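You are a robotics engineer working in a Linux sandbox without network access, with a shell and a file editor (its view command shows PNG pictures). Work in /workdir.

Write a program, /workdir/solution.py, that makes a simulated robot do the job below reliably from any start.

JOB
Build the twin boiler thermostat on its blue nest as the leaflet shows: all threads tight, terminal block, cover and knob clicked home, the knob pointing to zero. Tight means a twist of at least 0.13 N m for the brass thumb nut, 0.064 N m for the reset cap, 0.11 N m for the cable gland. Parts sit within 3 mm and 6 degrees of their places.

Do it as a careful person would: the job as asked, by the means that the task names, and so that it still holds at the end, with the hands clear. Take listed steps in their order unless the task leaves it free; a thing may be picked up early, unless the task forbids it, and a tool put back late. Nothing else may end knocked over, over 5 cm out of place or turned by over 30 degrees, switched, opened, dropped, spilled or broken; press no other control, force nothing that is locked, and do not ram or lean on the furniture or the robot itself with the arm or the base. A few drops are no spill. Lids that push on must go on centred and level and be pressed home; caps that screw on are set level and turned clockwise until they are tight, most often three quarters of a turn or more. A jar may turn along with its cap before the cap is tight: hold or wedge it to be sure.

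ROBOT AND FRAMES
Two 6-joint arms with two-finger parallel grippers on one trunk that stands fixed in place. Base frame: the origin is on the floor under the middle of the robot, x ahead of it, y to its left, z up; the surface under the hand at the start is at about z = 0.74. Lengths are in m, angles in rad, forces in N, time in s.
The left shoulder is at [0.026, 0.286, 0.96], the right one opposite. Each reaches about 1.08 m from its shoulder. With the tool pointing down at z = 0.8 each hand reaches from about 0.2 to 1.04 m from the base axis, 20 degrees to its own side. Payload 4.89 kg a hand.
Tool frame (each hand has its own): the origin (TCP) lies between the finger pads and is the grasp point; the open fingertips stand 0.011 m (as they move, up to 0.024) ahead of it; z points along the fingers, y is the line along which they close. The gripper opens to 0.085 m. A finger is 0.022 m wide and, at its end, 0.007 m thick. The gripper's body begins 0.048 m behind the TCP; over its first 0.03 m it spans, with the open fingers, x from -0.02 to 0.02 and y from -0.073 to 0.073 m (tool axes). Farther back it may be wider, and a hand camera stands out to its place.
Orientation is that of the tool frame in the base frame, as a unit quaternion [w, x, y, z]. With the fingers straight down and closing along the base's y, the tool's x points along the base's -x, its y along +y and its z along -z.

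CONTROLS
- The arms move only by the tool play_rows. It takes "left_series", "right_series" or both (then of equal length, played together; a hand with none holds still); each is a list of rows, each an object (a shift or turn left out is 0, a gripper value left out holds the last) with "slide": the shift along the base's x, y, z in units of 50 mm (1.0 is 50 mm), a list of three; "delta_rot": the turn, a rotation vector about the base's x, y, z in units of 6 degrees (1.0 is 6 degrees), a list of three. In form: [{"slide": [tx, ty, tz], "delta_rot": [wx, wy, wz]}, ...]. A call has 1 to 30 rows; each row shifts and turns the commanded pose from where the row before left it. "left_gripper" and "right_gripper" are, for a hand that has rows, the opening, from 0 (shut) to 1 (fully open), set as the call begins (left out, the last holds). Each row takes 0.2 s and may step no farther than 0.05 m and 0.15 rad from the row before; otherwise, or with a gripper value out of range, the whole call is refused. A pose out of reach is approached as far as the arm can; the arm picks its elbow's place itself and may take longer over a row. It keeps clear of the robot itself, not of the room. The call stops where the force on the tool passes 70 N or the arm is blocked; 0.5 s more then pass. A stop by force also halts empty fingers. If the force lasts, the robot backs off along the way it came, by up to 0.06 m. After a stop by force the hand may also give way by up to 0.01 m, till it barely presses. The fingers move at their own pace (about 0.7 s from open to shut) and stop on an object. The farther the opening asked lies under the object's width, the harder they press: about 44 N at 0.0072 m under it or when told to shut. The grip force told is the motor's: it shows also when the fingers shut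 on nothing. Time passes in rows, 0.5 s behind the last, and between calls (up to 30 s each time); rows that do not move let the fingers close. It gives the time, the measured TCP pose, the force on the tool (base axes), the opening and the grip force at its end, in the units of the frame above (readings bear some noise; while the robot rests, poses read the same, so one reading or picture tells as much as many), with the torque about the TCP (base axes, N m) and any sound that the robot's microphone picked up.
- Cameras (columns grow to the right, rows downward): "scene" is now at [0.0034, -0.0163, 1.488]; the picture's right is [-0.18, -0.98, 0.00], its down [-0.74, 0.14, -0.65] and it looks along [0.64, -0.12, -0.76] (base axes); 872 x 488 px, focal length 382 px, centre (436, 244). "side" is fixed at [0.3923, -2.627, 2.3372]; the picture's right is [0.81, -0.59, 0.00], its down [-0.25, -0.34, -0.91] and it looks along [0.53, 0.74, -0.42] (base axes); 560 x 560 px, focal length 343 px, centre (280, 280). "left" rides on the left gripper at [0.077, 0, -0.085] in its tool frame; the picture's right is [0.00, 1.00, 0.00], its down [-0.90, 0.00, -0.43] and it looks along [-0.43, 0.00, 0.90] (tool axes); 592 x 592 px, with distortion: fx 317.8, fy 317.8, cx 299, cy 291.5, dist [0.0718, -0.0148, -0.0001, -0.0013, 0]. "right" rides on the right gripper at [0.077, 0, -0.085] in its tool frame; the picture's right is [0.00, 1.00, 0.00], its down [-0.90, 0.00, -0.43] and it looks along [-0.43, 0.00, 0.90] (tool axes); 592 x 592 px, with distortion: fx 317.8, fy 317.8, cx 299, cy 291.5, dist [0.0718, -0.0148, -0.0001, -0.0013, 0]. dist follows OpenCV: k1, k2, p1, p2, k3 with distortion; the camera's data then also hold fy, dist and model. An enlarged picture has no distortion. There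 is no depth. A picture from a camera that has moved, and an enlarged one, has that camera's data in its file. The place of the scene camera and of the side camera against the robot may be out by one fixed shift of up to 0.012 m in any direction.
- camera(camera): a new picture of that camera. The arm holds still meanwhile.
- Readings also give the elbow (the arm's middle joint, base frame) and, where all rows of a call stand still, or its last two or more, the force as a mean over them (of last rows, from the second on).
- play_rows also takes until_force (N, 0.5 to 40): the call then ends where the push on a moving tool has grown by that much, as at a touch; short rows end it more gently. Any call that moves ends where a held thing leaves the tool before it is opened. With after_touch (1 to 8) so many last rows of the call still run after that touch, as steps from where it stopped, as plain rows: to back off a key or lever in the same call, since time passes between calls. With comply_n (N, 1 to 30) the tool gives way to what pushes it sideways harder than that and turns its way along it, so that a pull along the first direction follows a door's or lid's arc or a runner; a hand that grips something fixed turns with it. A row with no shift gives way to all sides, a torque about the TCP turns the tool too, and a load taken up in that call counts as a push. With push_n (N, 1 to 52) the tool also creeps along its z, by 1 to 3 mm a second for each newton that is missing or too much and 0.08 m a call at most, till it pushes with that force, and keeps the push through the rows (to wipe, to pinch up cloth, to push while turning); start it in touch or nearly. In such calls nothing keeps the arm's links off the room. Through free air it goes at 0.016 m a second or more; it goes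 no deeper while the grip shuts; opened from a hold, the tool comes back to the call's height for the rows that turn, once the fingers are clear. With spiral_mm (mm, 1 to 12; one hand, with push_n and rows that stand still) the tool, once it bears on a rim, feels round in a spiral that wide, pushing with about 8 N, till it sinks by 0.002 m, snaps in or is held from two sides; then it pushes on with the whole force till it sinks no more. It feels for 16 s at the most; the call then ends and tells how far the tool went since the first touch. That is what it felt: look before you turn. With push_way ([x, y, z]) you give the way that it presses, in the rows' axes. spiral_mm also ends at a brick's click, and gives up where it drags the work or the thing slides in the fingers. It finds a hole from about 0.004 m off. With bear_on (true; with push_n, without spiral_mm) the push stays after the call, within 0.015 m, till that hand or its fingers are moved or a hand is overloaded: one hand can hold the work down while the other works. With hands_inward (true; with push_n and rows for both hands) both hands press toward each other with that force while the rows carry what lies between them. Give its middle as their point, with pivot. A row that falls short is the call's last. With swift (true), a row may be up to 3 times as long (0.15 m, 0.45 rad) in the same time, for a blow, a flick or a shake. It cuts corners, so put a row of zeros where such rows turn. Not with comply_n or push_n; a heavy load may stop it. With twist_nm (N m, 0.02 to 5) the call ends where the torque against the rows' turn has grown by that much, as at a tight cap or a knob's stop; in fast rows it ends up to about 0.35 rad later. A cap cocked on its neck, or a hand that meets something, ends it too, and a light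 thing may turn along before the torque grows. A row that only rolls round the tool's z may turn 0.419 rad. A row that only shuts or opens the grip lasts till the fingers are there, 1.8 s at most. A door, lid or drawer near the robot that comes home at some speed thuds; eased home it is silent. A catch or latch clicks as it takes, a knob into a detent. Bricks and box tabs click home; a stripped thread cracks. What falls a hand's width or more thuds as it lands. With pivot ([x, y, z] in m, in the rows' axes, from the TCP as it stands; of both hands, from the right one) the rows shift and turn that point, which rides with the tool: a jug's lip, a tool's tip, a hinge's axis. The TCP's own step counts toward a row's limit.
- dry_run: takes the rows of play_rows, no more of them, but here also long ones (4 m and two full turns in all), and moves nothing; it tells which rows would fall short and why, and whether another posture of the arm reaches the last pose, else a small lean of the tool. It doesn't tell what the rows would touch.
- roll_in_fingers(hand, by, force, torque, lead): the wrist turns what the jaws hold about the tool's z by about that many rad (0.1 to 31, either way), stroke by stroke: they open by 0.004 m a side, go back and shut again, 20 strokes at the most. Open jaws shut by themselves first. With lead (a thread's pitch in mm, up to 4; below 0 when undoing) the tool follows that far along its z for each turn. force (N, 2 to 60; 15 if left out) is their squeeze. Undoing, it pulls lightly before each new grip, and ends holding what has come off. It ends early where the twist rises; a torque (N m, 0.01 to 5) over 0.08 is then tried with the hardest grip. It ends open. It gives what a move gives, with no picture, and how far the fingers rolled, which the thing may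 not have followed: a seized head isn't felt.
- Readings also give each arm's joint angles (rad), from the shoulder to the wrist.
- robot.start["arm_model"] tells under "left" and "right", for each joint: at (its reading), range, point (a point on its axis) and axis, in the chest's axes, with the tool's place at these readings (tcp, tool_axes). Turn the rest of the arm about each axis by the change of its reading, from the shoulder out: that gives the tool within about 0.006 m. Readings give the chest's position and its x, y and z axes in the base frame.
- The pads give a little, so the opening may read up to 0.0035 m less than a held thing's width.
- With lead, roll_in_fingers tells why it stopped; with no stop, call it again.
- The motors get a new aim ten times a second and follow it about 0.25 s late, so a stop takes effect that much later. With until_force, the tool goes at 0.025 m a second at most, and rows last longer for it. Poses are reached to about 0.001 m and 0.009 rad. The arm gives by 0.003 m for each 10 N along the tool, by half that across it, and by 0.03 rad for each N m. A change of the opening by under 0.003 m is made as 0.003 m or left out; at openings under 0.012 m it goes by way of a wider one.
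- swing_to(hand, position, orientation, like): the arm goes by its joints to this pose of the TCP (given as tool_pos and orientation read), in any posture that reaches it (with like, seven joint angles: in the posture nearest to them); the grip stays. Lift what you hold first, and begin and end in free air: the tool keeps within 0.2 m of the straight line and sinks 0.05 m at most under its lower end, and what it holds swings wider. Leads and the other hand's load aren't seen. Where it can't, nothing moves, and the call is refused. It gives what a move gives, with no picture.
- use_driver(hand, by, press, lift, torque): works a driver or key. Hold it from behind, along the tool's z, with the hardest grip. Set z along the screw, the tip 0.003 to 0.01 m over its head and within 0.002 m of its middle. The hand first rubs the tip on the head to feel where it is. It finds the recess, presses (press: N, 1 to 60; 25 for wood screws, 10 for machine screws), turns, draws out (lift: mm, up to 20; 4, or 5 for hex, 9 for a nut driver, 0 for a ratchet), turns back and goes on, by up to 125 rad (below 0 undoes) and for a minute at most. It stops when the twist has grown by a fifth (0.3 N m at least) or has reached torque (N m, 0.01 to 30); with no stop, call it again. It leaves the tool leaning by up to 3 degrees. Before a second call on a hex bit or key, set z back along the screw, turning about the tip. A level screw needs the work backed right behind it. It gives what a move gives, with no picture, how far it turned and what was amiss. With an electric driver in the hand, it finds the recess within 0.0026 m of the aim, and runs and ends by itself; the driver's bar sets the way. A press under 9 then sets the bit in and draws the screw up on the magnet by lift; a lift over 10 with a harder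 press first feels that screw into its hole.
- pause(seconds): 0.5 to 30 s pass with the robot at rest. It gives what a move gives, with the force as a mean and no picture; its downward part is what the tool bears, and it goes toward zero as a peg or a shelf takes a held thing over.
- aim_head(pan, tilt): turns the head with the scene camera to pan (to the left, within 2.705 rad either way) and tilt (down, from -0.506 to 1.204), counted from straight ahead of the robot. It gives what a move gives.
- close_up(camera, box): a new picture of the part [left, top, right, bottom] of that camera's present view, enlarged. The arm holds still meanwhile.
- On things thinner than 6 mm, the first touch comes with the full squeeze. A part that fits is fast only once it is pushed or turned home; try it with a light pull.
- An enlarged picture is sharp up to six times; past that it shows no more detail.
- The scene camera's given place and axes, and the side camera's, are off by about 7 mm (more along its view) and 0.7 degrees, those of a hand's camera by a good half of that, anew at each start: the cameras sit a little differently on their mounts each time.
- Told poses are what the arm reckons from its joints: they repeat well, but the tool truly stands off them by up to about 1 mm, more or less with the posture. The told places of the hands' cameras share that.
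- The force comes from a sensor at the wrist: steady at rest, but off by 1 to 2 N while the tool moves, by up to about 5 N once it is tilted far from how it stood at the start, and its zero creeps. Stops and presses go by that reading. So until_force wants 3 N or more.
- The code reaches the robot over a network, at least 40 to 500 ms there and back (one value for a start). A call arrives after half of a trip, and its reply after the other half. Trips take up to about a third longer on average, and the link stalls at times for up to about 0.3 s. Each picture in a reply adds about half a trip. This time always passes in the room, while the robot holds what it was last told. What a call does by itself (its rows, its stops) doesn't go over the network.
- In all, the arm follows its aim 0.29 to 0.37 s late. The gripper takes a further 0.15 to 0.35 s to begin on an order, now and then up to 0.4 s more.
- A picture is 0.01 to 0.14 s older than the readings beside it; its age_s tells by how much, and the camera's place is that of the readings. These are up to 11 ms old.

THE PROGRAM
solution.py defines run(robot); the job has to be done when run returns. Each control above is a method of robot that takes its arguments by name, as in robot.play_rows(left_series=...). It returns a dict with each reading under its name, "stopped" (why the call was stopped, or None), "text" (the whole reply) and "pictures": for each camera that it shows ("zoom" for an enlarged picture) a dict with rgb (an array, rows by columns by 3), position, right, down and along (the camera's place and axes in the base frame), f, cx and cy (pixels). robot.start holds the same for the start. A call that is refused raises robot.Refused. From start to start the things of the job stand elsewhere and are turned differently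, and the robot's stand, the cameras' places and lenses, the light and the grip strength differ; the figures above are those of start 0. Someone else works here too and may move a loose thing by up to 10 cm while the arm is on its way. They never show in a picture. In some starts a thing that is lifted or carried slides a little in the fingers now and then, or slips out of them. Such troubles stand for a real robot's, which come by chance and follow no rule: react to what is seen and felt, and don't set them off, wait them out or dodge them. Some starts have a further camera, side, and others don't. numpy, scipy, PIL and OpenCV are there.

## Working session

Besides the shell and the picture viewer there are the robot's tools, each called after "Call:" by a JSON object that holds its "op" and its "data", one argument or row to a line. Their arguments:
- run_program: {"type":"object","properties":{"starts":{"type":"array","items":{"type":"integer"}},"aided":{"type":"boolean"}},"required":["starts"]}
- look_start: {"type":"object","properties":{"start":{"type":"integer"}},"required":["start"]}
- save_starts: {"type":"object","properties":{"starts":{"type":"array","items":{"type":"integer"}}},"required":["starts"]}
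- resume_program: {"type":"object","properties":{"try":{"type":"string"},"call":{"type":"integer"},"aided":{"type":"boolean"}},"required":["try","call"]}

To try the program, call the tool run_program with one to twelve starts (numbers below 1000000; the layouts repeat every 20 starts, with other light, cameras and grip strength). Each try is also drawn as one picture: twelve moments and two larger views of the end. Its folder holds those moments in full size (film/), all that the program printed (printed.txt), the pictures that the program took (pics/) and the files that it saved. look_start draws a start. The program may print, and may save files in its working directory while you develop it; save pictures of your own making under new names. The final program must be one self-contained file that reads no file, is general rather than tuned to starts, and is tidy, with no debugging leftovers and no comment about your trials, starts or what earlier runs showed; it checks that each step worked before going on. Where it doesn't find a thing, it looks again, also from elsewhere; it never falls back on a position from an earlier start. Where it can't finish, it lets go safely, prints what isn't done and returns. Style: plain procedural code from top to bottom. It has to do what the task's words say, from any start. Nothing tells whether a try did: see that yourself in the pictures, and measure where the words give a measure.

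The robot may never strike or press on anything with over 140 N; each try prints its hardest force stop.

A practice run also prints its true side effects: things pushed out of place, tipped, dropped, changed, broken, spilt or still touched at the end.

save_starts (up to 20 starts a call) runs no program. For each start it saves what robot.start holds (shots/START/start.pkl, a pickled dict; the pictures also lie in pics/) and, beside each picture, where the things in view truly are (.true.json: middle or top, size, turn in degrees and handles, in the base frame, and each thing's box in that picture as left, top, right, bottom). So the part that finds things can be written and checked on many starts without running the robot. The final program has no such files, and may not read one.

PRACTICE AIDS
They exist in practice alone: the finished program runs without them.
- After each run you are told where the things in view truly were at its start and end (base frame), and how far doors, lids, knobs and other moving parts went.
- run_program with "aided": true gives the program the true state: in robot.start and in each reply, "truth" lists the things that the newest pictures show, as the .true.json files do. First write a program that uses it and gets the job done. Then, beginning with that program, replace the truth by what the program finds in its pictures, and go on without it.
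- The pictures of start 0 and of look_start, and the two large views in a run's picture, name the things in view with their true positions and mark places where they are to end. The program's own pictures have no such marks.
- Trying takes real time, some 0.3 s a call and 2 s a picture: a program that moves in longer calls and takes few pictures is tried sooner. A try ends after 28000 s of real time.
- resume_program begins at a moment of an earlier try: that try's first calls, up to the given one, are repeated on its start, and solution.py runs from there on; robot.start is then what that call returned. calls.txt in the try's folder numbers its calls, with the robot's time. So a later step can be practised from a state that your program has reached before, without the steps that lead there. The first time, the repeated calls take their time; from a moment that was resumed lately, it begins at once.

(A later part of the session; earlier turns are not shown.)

```bash
cd /workdir; ls; wc -l src/*.py dev/*.py | tail -50
```

```text
__pycache__
dev
keep
pics
runs
shots
solution.py
src
start0
view
   225 src/10_geometry.py
    85 src/20_models.py
   104 src/25_kinds.py
   165 src/30_edges.py
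   325 src/40_arm.py
   376 src/50_find.py
    89 src/55_bench.py
   389 src/60_plan.py
   215 src/65_look.py
   385 src/70_handle.py
    78 src/80_job.py
    37 dev/ba.py
     8 dev/cal.py
    10 dev/data.py
    25 dev/detect.py
    62 dev/dropper.py
    38 dev/env.py
    40 dev/exp1.py
    42 dev/fallen.py
   195 dev/harness.py
    38 dev/inhand.py
    82 dev/lib0.py
    18 dev/m1.py
    21 dev/m2.py
    79 dev/m3.py
     8 dev/m4.py
    19 dev/m5.py
    21 dev/main1.py
    77 dev/mock.py
     0 dev/none.py
    27 dev/noplan.py
    25 dev/ortho.py
     8 dev/ov.py
    13 dev/pairs.py
    79 dev/pfit.py
    54 dev/pfit2.py
    26 dev/plan_test.py
    18 dev/refind.py
    17 dev/sheet.py
    20 dev/stock.py
     7 dev/sub.py
    11 dev/surv.py
    18 dev/topview.py
    15 dev/vw.py
    17 dev/why.py
     9 dev/world.py
  3620 total
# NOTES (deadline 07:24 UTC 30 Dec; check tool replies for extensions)
Leaflet steps: 1 nest, 2 chassis, 3 2x bulb sensor, 4 2x deck, 5 2x push pin, 6 2x blade, 7 2x spring, 8 terminal block, 9 bridge,
10 2x thumb nut, 11 cover, 12 gland+reset cap+bezel, 13 knob.
Cream holders (bolted, empty, fixed relative to nest): sensor rack, chassis rest, bridge rest, pin holder, spring holder, gland holder.
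Parts scattered; cover on its side, sensors lie (tilt 77), gland lies; chassis/bridge often tilted on things; parts may be under rack / between towers. Layout 12: bench turned ~40 deg.
shots/N: start pickles+truth (truth list capped at 16 things in view; 1 mm / 1 deg rounding). dev/topview.py -> view/top*.jpg
Machine: 2 cores, 3 GB, no compiler, no torch.
## Leaflet orientation (seen from robot, nest label at front): narrow tower left(+y), wide tower right. Chassis terminal end over wide tower, deck pins at back row.
Decks: brass contacts to front, green post at right (both). Terminal: side holes face right/outward. Bridge: brass spindle left, red pin right.
Cover: label front, bezel boss left, reset middle, gland right. Knob pointer -> left (to the '0').
Program runs on this machine (cwd runs/NNN_startS), may import /workdir/dev while developing. close_up ~1 s real. dev/sheet.py RUN cols size ids -> view/s.jpg
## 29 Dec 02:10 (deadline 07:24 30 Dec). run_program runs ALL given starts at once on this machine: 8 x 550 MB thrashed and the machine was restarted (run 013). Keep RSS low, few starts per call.
dev/mockall.sh P seed layouts (kinematic mock), dev/noplan.py (why no plan), dev/world.py. Harness rewritten (wrap()), dev/build.sh none = full dev build, dev/surv.py = survey only.
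## 29 Dec 02:30: bezel colour ignored; dev/stock.py DUMP redoes take_stock -> keep/survey/stateL.pkl (10,11,13,14,17,18,19 all 20 parts found); mock ok on all. Next: real runs (build none), starts 40+
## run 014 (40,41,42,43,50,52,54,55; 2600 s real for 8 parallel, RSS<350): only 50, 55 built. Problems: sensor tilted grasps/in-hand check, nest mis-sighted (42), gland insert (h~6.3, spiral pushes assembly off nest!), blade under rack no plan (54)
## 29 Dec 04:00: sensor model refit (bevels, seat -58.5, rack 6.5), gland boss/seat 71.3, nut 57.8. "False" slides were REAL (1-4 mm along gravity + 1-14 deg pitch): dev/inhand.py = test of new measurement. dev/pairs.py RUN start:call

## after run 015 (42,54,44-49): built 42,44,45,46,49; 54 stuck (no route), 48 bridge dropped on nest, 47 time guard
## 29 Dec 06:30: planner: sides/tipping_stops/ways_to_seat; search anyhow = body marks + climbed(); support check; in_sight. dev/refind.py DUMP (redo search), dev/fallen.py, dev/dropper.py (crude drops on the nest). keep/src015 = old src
```

```bash
cd /workdir; cat src/60_plan.py
```

```text
# ---------------------------------------------------------------- choosing grasps and places to put things down

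FIELD_LOW, FIELD_STEP, FIELD_SIZE = np.array([-76.0, 0.0, -170.0]), np.array([1.0, 0.5, 1.0]), np.array([194, 184, 208])
ROOMY = 10.0


def padded_boxes(gap, closed):
    """The gripper's boxes, with a safety margin around all but the fingers."""
    boxes = gripper_boxes(gap, closed)
    boxes[2:] += [-2, 2, -2, 2, -2, 2]
    return boxes


@lru_cache(maxsize=3)
def gripper_field(gap, closed):
    """Distances, in tenths of a millimetre, from all that the gripper sweeps as it comes in along its z and closes."""
    grid = [low + step * np.arange(size) for low, step, size in zip(FIELD_LOW, FIELD_STEP, FIELD_SIZE)]
    field = np.full(FIELD_SIZE, 10 * ROOMY, np.int8)
    for x0, x1, y0, y1, _, z1 in padded_boxes(gap, closed):
        x, y, z = (np.clip(10 * np.maximum(low - values, values - high), -50, 10 * ROOMY).astype(np.int8)
                   for values, low, high in zip(grid, (x0, y0, -1000), (x1, y1, z1)))
        np.minimum(field, np.maximum(np.maximum(x[:, None, None], y[:, None]), z), out=field)
    return field


def room_for_gripper(tools, gap, closed, points):
    """For each tool pose, how far (mm) the gripper stays from these points on its way in."""
    field, room = gripper_field(gap, closed), np.full(len(tools), ROOMY)
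    if not len(points):
        return room
    scale, points = (1 / (MM * FIELD_STEP)), np.column_stack([points, np.ones(len(points))]).T.astype(np.float32)
    for first in range(0, len(tools), 20):
        local = (np.linalg.inv(tools[first:first + 20])[:, :3] * scale[:, None]).astype(np.float32) @ points
        np.abs(local[:, 1], out=local[:, 1])
        x, y, z = (np.clip(local[:, i] + np.float32(0.5 - FIELD_LOW[i] / FIELD_STEP[i]), 0, FIELD_SIZE[i] - 1).astype(np.int32)
                   for i in range(3))
        room[first:first + 20] = field.take((x * FIELD_SIZE[1] + y) * FIELD_SIZE[2] + z).min(axis=1) / 10
    return room


def room_over_table(tools, gap, closed):
    """For each tool pose, how far (mm) the gripper stays above the bench."""
    boxes, up = padded_boxes(gap, closed), tools[:, 2, None, :3]
    lowest = np.minimum(up[..., 0] * boxes[:, 0], up[..., 0] * boxes[:, 1]) - np.abs(up[..., 1]) * boxes[:, 3] + up[..., 2] * boxes[:, 5]
    return (tools[:, 2, 3] - cell.table) / MM + lowest.min(axis=1)


def points_near(things, place, reach):
    """Surface points of these things within reach of a place, thinned out with the distance."""
    points = np.concatenate([np.zeros((0, 3))] + [apply(pose, model.cloud) for model, pose in things])
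    distance = np.linalg.norm(points - place, axis=1)
    points, size = points[distance < reach], np.where(distance < 0.06, 1.5 * MM, 5 * MM)[distance < reach]
    points, size = points[np.argsort(-points[:, 2])], size[np.argsort(-points[:, 2])]
    cells = (points / size[:, None] + 2000).astype(np.int64) @ [1, 2 ** 14, 2 ** 28]
    return points[np.unique(cells, return_index=True)[1]]


def pinch_grasps(kind, spot):
    """Tool poses that take a part by one of its pinches, in the part's frame: (pose, cost, lean away from the part's z)."""
    found = []
    for tilt, roll, aim in product(np.radians([-7, 7, *range(-180, 180, 15)]), (0,) if kind.round else (0, np.pi), spot.aims):
        rot = turn([0, tilt, 0]) @ DOWN @ turn([0, 0, roll])
        middle = np.array([aim, 0, spot.patch[:, 2].mean()])
        local = (spot.patch - middle) @ rot
        square = abs(np.sin(2 * tilt)) < 0.01
        depths = (3.5, 4.5, 5.5, 6.5, 8, 10, 13, 17, 22, 28) if square else (3.7, 4.5, 6.5, 9, 13, 18, 26)
        for side in (0,) if square or spot.width > 50 else (0, -6, 6):
            under = local[np.abs(local[:, 0] - side) < 10.1]
            for depth in (12, 20) if spot.width > 50 else depths:
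                tip = under[:, 2].min() + depth
                pressed = under[under[:, 2] < tip - 0.4]
                if tip < under[:, 2].max() + 8:
                    pose = spot.place @ frame(rot, (middle + rot @ [side, 0, tip - fingertip(spot.width)]) * MM)
                    lever = np.linalg.norm(apply(spot.place, (middle + rot @ pressed.mean(axis=0)) * MM)[:2]) / MM
                    hold = 8 / min(depth, 20) + 5 / np.clip(np.linalg.norm(np.ptp(pressed, axis=0)), 1, 20)
                    lean = np.pi if spot.makeshift else angle(pose[:3, 2], -UP)
                    found.append((pose, hold + lever / 25 + abs(side) / 15 + 4 * spot.makeshift, lean))
    return found


def grasps_of(kind):
    """All grasps of a kind of part in which the gripper touches it with the pads alone."""
    if kind.grasps is None:
        rows = []
        for spot in kind.pinches:
            grasps = pinch_grasps(kind, spot)
            room = room_for_gripper(np.array([g[0] for g in grasps]), spot.width + 6, spot.width + 3, kind.model.cloud)
            rows += [(*grasp, spot.width) for grasp, free in zip(grasps, room) if free >= 0.9]
        kind.grasps = SimpleNamespace(**dict(zip(('poses', 'costs', 'leans', 'widths'), map(np.array, zip(*rows)))))
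    return kind.grasps


def levelled(kind, pose):
    """The same pose, with a round part rolled so that its y lies level, or along the nest's if it stands upright."""
    if not kind.round:
        return pose
    axis = pose[:3, 2]
    y = unit(np.cross(UP, axis)) if abs(axis[2]) < 0.99 else unit(np.cross(axis, cell.nest[:3, 0]))
    return frame(np.column_stack([np.cross(y, axis), y, axis]), pose[:3, 3])


def stop_at(pose, base=None, seat=False, drop=0.0, fall=np.eye(4), slack=0.0, play=6.0):
    """A place for a part. base: the fixture that it is to go into or onto there. drop, fall: how far it may sink, and how it
    tips over, when let go. slack: for the place where it lies now, how deep it may seem to reach into its neighbours.
    play: by how much (mm) the fingers open wider than the part there."""
    return SimpleNamespace(pose=pose, base=base, seat=seat, drop=drop, fall=fall, slack=slack, play=play, costs=None)


def base_things(name):
    """A fixture and the parts that are built onto it."""
    built = [(part.kind.model, part.pose) for part in cell.parts if part.seated and name == 'nest']
    return [cell.fixtures[name], *built] if name else []


def on_nest(part, height=0.0):
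    """Whether a loose part lies on the nest or close up to it, reaching higher than height."""
    points = apply(inverse(cell.nest) @ part.pose, part.kind.model.cloud)
    return np.any((np.abs(points[:, 0]) < 0.112) & (np.abs(points[:, 1]) < 0.046) & (points[:, 2] > height))


def base_of(part):
    """The name of the fixture that a loose part sits in or on, or None."""
    for name, place in part.kind.holders:
        if apart(part.kind, part.pose, cell.fixtures[name][1] @ place) < 8 * MM:
            return name
    return 'nest' if on_nest(part, ON_NEST[2, 3]) else None


def tools_at(kind, grasps, stop):
    """The tool's poses at a stop, for each grasp and each turn of the part."""
    return (levelled(kind, stop.pose) @ kind.turns)[None] @ grasps.poses[:, None]


def rate_stop(kind, grasps, stop, things, maps):
    """Note at a stop, for each hand, grasp and turn of the part, what it costs to be there."""
    poses = tools_at(kind, grasps, stop)
    stop.costs = np.full((2, *poses.shape[:2]), np.inf, np.float32)
    points = points_near(things, apply(stop.pose, kind.model.middle), 0.19 + kind.model.radius)
    most_lean = np.pi if not stop.seat else 0.01 if kind.name in THREADS or kind.name in CLICKS else 0.27
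    lift = frame(np.zeros((3, 3)), max(0.09, (kind.model.high[2] + 0.05) * bool(stop.base)) * UP) - frame(np.zeros((3, 3)))
    for width in np.unique(grasps.widths):
        wanted = (grasps.widths == width) & (grasps.leans <= most_lean)
        i, j = np.nonzero(wanted[:, None] & (poses[..., 2, 2] < -0.45))
        room = room_over_table(poses[i, j], width + stop.play, width + 3)
        i, j, room = i[room > 1], j[room > 1], room[room > 1]
        tools, costs = poses[i, j], []
        for hand in SIDE:
            joints, able, balls = posture(hand, tools)
            able &= posture(hand, tools + lift)[1] & posture(hand, tools @ at(z=-85))[1]
            able &= np.all(balls[..., 2] > maps[1][grid_index(balls)] + ARM_RADIUS + 0.01, axis=1)
            strain = 0.06 * joints[:, 5] ** 2 + 0.3 / np.maximum(joints[:, 2], 0.1) + 2 * np.maximum(joints[:, 2] - 2.3, 0)
            costs.append(np.where(able, strain + 3 * (1 + tools[:, 2, 2]) + 0.1 * (hand != cell.working), np.inf))
        sight = tools[:, None, :3] @ np.linspace([0.008, 0, 0.005, 1], [0.055, 0, -0.065, 1], 8)[:, :, None]
        blind = np.any(sight[..., 2, 0] < maps[0][grid_index(sight[..., 0])], axis=1) & (stop.slack > 0)
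        tried = np.isfinite(costs).any(axis=0)
        room[tried] = np.minimum(room[tried], room_for_gripper(tools[tried], width + stop.play, width + 3, points))
        stop.costs[:, i, j] = np.array(costs) + 3 * blind + np.where(room >= stop.play / 5 - 0.2, 1.5 / np.clip(room, 0.3, 7), np.inf)
    stop.costs += 8 * stop.seat * grasps.leans[:, None] + (0.5 + 4 * angle(stop.fall[:3, 2], UP) + stop.drop / MM) * (not stop.base)


def part_passes(model, pose, way, things, margin, length=0.12):
    """Whether a part can go from this pose along way without coming nearer to these things than margin.
    A margin below zero counts from how deep it seems to reach into them already."""
    points = points_near(things, apply(pose, model.middle) + length / 2 * way, model.radius + length / 2 + 0.01)
    moved = np.concatenate([points - way * k for k in np.arange(0.003, length, 0.006)])
    if margin < 0:
        margin = min(margin, clearance(model, apply(inverse(pose), points), MM).min(initial=0) + margin / 2)
    return clearance(model, apply(inverse(pose), moved), max(margin, 0) + MM).min(initial=1) > margin


def way_out(kind, stop, tool_pose, width, others):
    """A direction in which the gripper can take the part away from a stop (or, turned about, bring it there), or None."""
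    back, points = -tool_pose[:3, 2], points_near(others, tool_pose[:3, 3], 0.25)
    flat = unit(back * [1, 1, 0])
    around = [thing for thing in others if not any(thing[1] is pose for _, pose in base_things(stop.base))]
    for way in [UP] + ([back, unit(flat + 0.3 * UP)] if stop.slack and back[2] < 0.98 else []):
        swept = np.array([shifted(tool_pose, way * k) for k in np.arange(0.004, 0.12, 0.006)])
        if room_for_gripper(swept, width + stop.play, width + 3, points).min() > stop.play / 6 - 0.5 \
                and part_passes(kind.model, stop.pose, way, around, -stop.slack if stop.slack else 1.5 * MM):
            return way
    return None


def free_spots(things, count=7):
    """Places on the bench that lie far from everything, in the order of their room."""
    x, y = np.meshgrid(np.arange(-0.46, 0.461, 0.01), np.arange(-0.13, 0.221, 0.01))
    places = apply(cell.nest, np.column_stack([x.ravel(), y.ravel(), 0 * x.ravel()]))
    heights = skylines(things, 0)[0]
    room = cv2.distanceTransform(np.uint8(heights < cell.table + MM), cv2.DIST_L2, 5)[grid_index(places)] * GRID
    room, spots = np.minimum(room, y.ravel() - BENCH_FRONT) - 0.05 * np.abs(x.ravel()), []
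    for _ in range(count):
        spots.append(places[room.argmax()])
        room[np.linalg.norm(places - spots[-1], axis=1) < 0.13] = -1
    return spots


def on_bench(model, rot, spot):
    """The pose of a model that is turned by rot and touches the bench with its middle over spot."""
    return frame(rot, spot - (rot @ model.middle) * [1, 1, 0] - (model.corners @ rot[2]).min() * UP)


def bench_stops(kind, things, spots, side, up=None, drop=0.0):
    """Stops at these spots at which a part lies with this side up, or from which it tips onto that side if up is given."""
    stops, up = [], side if up is None else up
    for spot in spots:
        points = points_near(things, spot, kind.model.radius + 0.03)
        for yaw in [0] if kind.round and abs(up[2]) == 1 else np.arange(0, 2 * np.pi, np.pi / 4):
            rot = cell.nest[:3, :3] @ turn(UP * yaw) @ aligning(side, UP)
            rest, pose = on_bench(kind.model, rot, spot), on_bench(kind.model, rot @ aligning(up, side), spot)
            pivot = kind.model.corners[(kind.model.corners @ up).argmin()]
            pose = shifted(pose, (apply(rest, pivot) - apply(pose, pivot)) * [1, 1, 0])
            if not len(points) or clearance(kind.model, apply(inverse(rest), points), 0.012).min() > 0.01:
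                stops.append(stop_at(shifted(pose, drop * UP), drop=drop, fall=rest @ inverse(pose)))
    return stops


def holder_stops(kind, things):
    """Stops at the kind's empty holders."""
    stops = [stop_at(shifted(cell.fixtures[name][1] @ place, 2.5 * MM * UP), name, drop=2.5 * MM) for name, place in kind.holders]
    return [stop for stop in stops if overlap(kind.model, stop.pose, [t for t in things if t is not cell.fixtures[stop.base]]) < 0.5 * MM]


def upward(kind, direction):
    """A direction in a part's frame, turned about a round part's z to lie toward its x."""
    return np.array([np.hypot(*direction[:2]), 0, direction[2]]) if kind.round else direction


def nearest_side(kind, pose):
    """Of the directions that can point up when a part lies on the bench, the one that is nearest to up in this pose."""
    return upward(kind, kind.sides[(kind.sides @ pose[2, :3]).argmax()])


def sides_for(kind, pose):
    """The sides that a part can be put down on: its stands, and the side that it lies nearest to."""
    nearest = nearest_side(kind, pose)
    return [*kind.stands, *[nearest] * int((kind.stands @ nearest).max() < 0.97)]


def resting_stops(kind, pose, things, spots):
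    """Stops at the kind's empty holders and at these spots of the bench."""
    return holder_stops(kind, things) + [stop for side in sides_for(kind, pose) for stop in bench_stops(kind, things, spots, side)]


def tipping_stops(kind, pose, things, spots, side):
    """Stops from which a part, leaning toward how it lies now, tips onto this side when let go."""
    axis = np.cross(side, upward(kind, pose[2, :3]) + np.array([1e-3, 0, 0]))
    ups = np.array([turn(unit(axis) * tilt) @ side for tilt in np.arange(0, np.pi / 2, 0.02)])
    heights = ((kind.model.skin.mean(axis=0) - kind.model.corners) @ ups.T).max(axis=0)
    brink = np.argmax(np.append(np.diff(heights[3:]), -1) < 0) + 3
    return [stop for share, drop in ((0, 0), (0.4, 0), (0.75, 0), (0.75, 3 * MM))
            for stop in bench_stops(kind, things, spots[:3], side, ups[int(share * brink)], drop)]


def cheapest_chain(kind, stops, goals):
    """The cheapest chain of moves from the first stop to one of the goals: [(from, to, hand, grasp)], and its cost."""
    best = np.array([stop.costs.min(axis=2) for stop in stops], np.float32).reshape(len(stops), -1)
    costs = np.tile(grasps_of(kind).costs, 2).astype(np.float32) + 4
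    totals, chains, open_ones = np.where(np.arange(len(stops)) == 0, 0, np.inf), {0: []}, np.ones(len(stops), bool)
    while np.isfinite(totals[open_ones]).any():
        here = np.where(open_ones, totals, np.inf).argmin()
        if any(stops[here] is goal for goal in goals):
            return chains[here], totals[here]
        open_ones[here] = False
        moves = best + (best[here] + costs)
        for there in np.flatnonzero(totals[here] + moves.min(axis=1) < totals):
            totals[there] = totals[here] + moves[there].min()
            chains[there] = chains[here] + [(stops[here], stops[there], *divmod(moves[there].argmin(), len(costs) // 2))]
    return None, np.inf


def checked_move(kind, chain, things, maps):
    """The first move of a chain if every move's ways in and out are free; what is not free is struck off."""
    moves, grasps = [], grasps_of(kind)
    for source, target, hand, grasp in chain:
        ends, width = [], grasps.widths[grasp]
        for stop in (source, target):
            tools = tools_at(kind, grasps, stop)
            pose = tools[grasp, stop.costs[hand, grasp].argmin()]
            way = way_out(kind, stop, pose, width, things)
            if way is None or clear_pose(list(SIDE)[hand], pose, -pose[:3, 2] if stop is source else UP, width + 6, 0.06, maps) is None:
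                alike = (tools[..., :3, 2] @ pose[:3, 2] > 0.995) & (tools[..., :3, 0] @ pose[:3, 0] > 0.96)
                stop.costs[slice(None) if way is None else hand, alike] = np.inf
                return None
            ends.append((pose, way))
        (take, way), (leave, _) = ends
        moves.append(SimpleNamespace(hand=list(SIDE)[hand], width=width, gap=width + source.play, take=take, way=way,
                                     wanted=leave @ inverse(take) @ source.pose, target=target))
    return moves[0]


def plan_move(part, choices, things):
    """The next move that takes a part toward one of its goals, by way of other stops where need be; or None.
    choices gives lists of goals, the best first."""
    kind, grasps, maps, flight = part.kind, grasps_of(part.kind), skylines(things, 0.005), flight_maps()
    source, between = stop_at(part.pose, base_of(part), slack=1.2 * MM * (1 + part.stuck), play=3.0 if part.stuck else 6.0), []
    rate_stop(kind, grasps, source, things, maps)
    for hand, pose in part.shunned:
        alike = np.abs(np.einsum('gtij,ij->gtj', tools_at(kind, grasps, source)[..., :3, :3], pose[:3, :3])).min(axis=2) > 0.93
        source.costs += 4 * alike * np.where(np.array(list(SIDE)) == hand, 1, 0.5)[:, None, None]
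    for goals in choices if np.isfinite(source.costs).any() else ():
        for direct in (True, False) if goals else ():
            between = between or ([] if direct else resting_stops(kind, part.pose, things, free_spots(things)))
            stops = [source, *goals, *between]
            for stop in stops:
                if stop.costs is None:
                    rate_stop(kind, grasps, stop, things, maps)
            for _ in range(60):
                chain, cost = cheapest_chain(kind, stops, goals)
                if chain is None or direct and cost > 16:
                    break
                move = checked_move(kind, chain, things, flight)
                if move:
                    return move
    return None


def ways_to_seat(part, seat, things):
    """Goals for a part: its seat; failing that, to be tipped onto a side that is nearer to upright or to lie free."""
    yield [stop_at(seat, 'nest', True)]
    for side in sorted(sides_for(part.kind, part.pose), key=lambda up: -up[2]):
        turned = angle(side, upward(part.kind, part.pose[2, :3]))
        if turned > 0.15 or on_nest(part):
            yield tipping_stops(part.kind, part.pose, things, free_spots(things), side)


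def ways_aside(part, place, things):
    """Goals for a part that is in the way: a holder; failing that, the bench away from place."""
    spots = [spot for spot in free_spots(things) if np.linalg.norm((spot - place)[:2]) > 0.14]
    yield [stop for stop in holder_stops(part.kind, things) if np.linalg.norm((stop.pose[:3, 3] - place)[:2]) > 0.14]
    for side in sides_for(part.kind, part.pose):
        yield bench_stops(part.kind, things, spots, side)
        yield tipping_stops(part.kind, part.pose, things, spots, side)


def pushing_tools(part):
    """Poses of the shut fingers, at a few heights, in which they would stand inside a part."""
    own = apply(part.pose, part.kind.model.cloud[::3])
    tools = np.array([frame(turn(UP * heading) @ turn([0, tilt, 0]) @ turn([lean, 0, 0]) @ DOWN, own.mean(axis=0))
                      for heading in np.arange(0, 2 * np.pi, np.pi / 8)
                      for tilt, lean in np.radians([(0, 0), (-20, 0), (20, 0), (-40, 0), (40, 0), (-55, 0), (55, 0), (0, 20), (0, -20)])])
    tools[:, :2, 3] -= fingertip(0) * MM * tools[:, :2, 2]
    tools[:, 2, 3] -= room_over_table(tools, 0, 0) * MM
    heights = np.maximum(np.quantile(own[:, 2], [0.15, 0.45, 0.75]) - cell.table, 2 * MM)
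    tools = np.concatenate([tools + (frame(pos=height * UP) - np.eye(4)) for height in np.unique(heights)])
    return tools[room_for_gripper(tools, 0, 0, own) < -1.5], own


def plan_push(part, things):
    """A stroke of the shut fingers that pushes a part out of a place where it can't be gripped; or None."""
    (tools, own), model, maps, plans = pushing_tools(part), part.kind.model, skylines(things, 0.005), []
    points = points_near(things, own.mean(axis=0), 0.3)
    tall = cKDTree(np.concatenate([points[points[:, 2] > own[:, 2].mean()], [own[0] + UP]]))
    for heading in np.arange(0, 2 * np.pi, np.pi / 8):
        way = turn(UP * heading)[:, 0]
        starts, step = tools.copy(), frame(pos=0.002 * way) - np.eye(4)
        for _ in range(int(model.radius / 0.002) + 30):
            starts[room_for_gripper(starts, 0, 0, own) < 1] -= step
        for count in range(0, 25, 3):
            starts = starts[room_for_gripper(starts + count * step, 0, 0, points) >= 0.5]
            shift = 0.002 * count * way
            if not len(starts) or count and not part_passes(model, part.pose, way, things, -1.2 * MM, 0.002 * count + MM):
                break
            for hand in SIDE if count > 3 else ():
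                _, able, balls = posture(hand, starts)
                able &= posture(hand, starts + count * step)[1] & posture(hand, (starts + count * step) @ at(z=-100))[1]
                able &= np.all(balls[..., 2] > maps[1][grid_index(balls)] + ARM_RADIUS + 0.02, axis=1)
                gain = min(tall.query(own.mean(axis=0) + shift)[0], 0.08) / 0.02 + (shift @ part.pushed) / 0.05 ** 2 + count / 50
                plans += [(gain - start[2, 2] - 20 * start[2, 3], hand, start, shift) for start in starts[able]]
    flight = flight_maps()
    for _, hand, start, shift in sorted(plans, key=lambda plan: -plan[0])[:300]:
        entry = clear_pose(hand, start, -start[:3, 2], 0, 0.03, flight)
        if entry is not None:
            return SimpleNamespace(hand=hand, entry=entry, start=start, shift=shift)
    return None


def plan_for_held(part, things):
    """A move that puts the held part down, as it now sits between the fingers, in a holder or on the bench; or None."""
    grasps = SimpleNamespace(poses=inverse(part.in_hand)[None], widths=np.array([part.width]), leans=np.zeros(1))
    stops = resting_stops(part.kind, tool(part.hand) @ part.in_hand, things, free_spots(things))
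    maps, hand = skylines(things, 0.005), list(SIDE).index(part.hand)
    for stop in stops:
        rate_stop(part.kind, grasps, stop, things, maps)
    stop = min(stops, key=lambda other: other.costs[hand].min(), default=None)
    if stop is None or np.isinf(stop.costs[hand].min()):
        return None
    return SimpleNamespace(wanted=tools_at(part.kind, grasps, stop)[0, stop.costs[hand, 0].argmin()] @ part.in_hand, target=stop)
```

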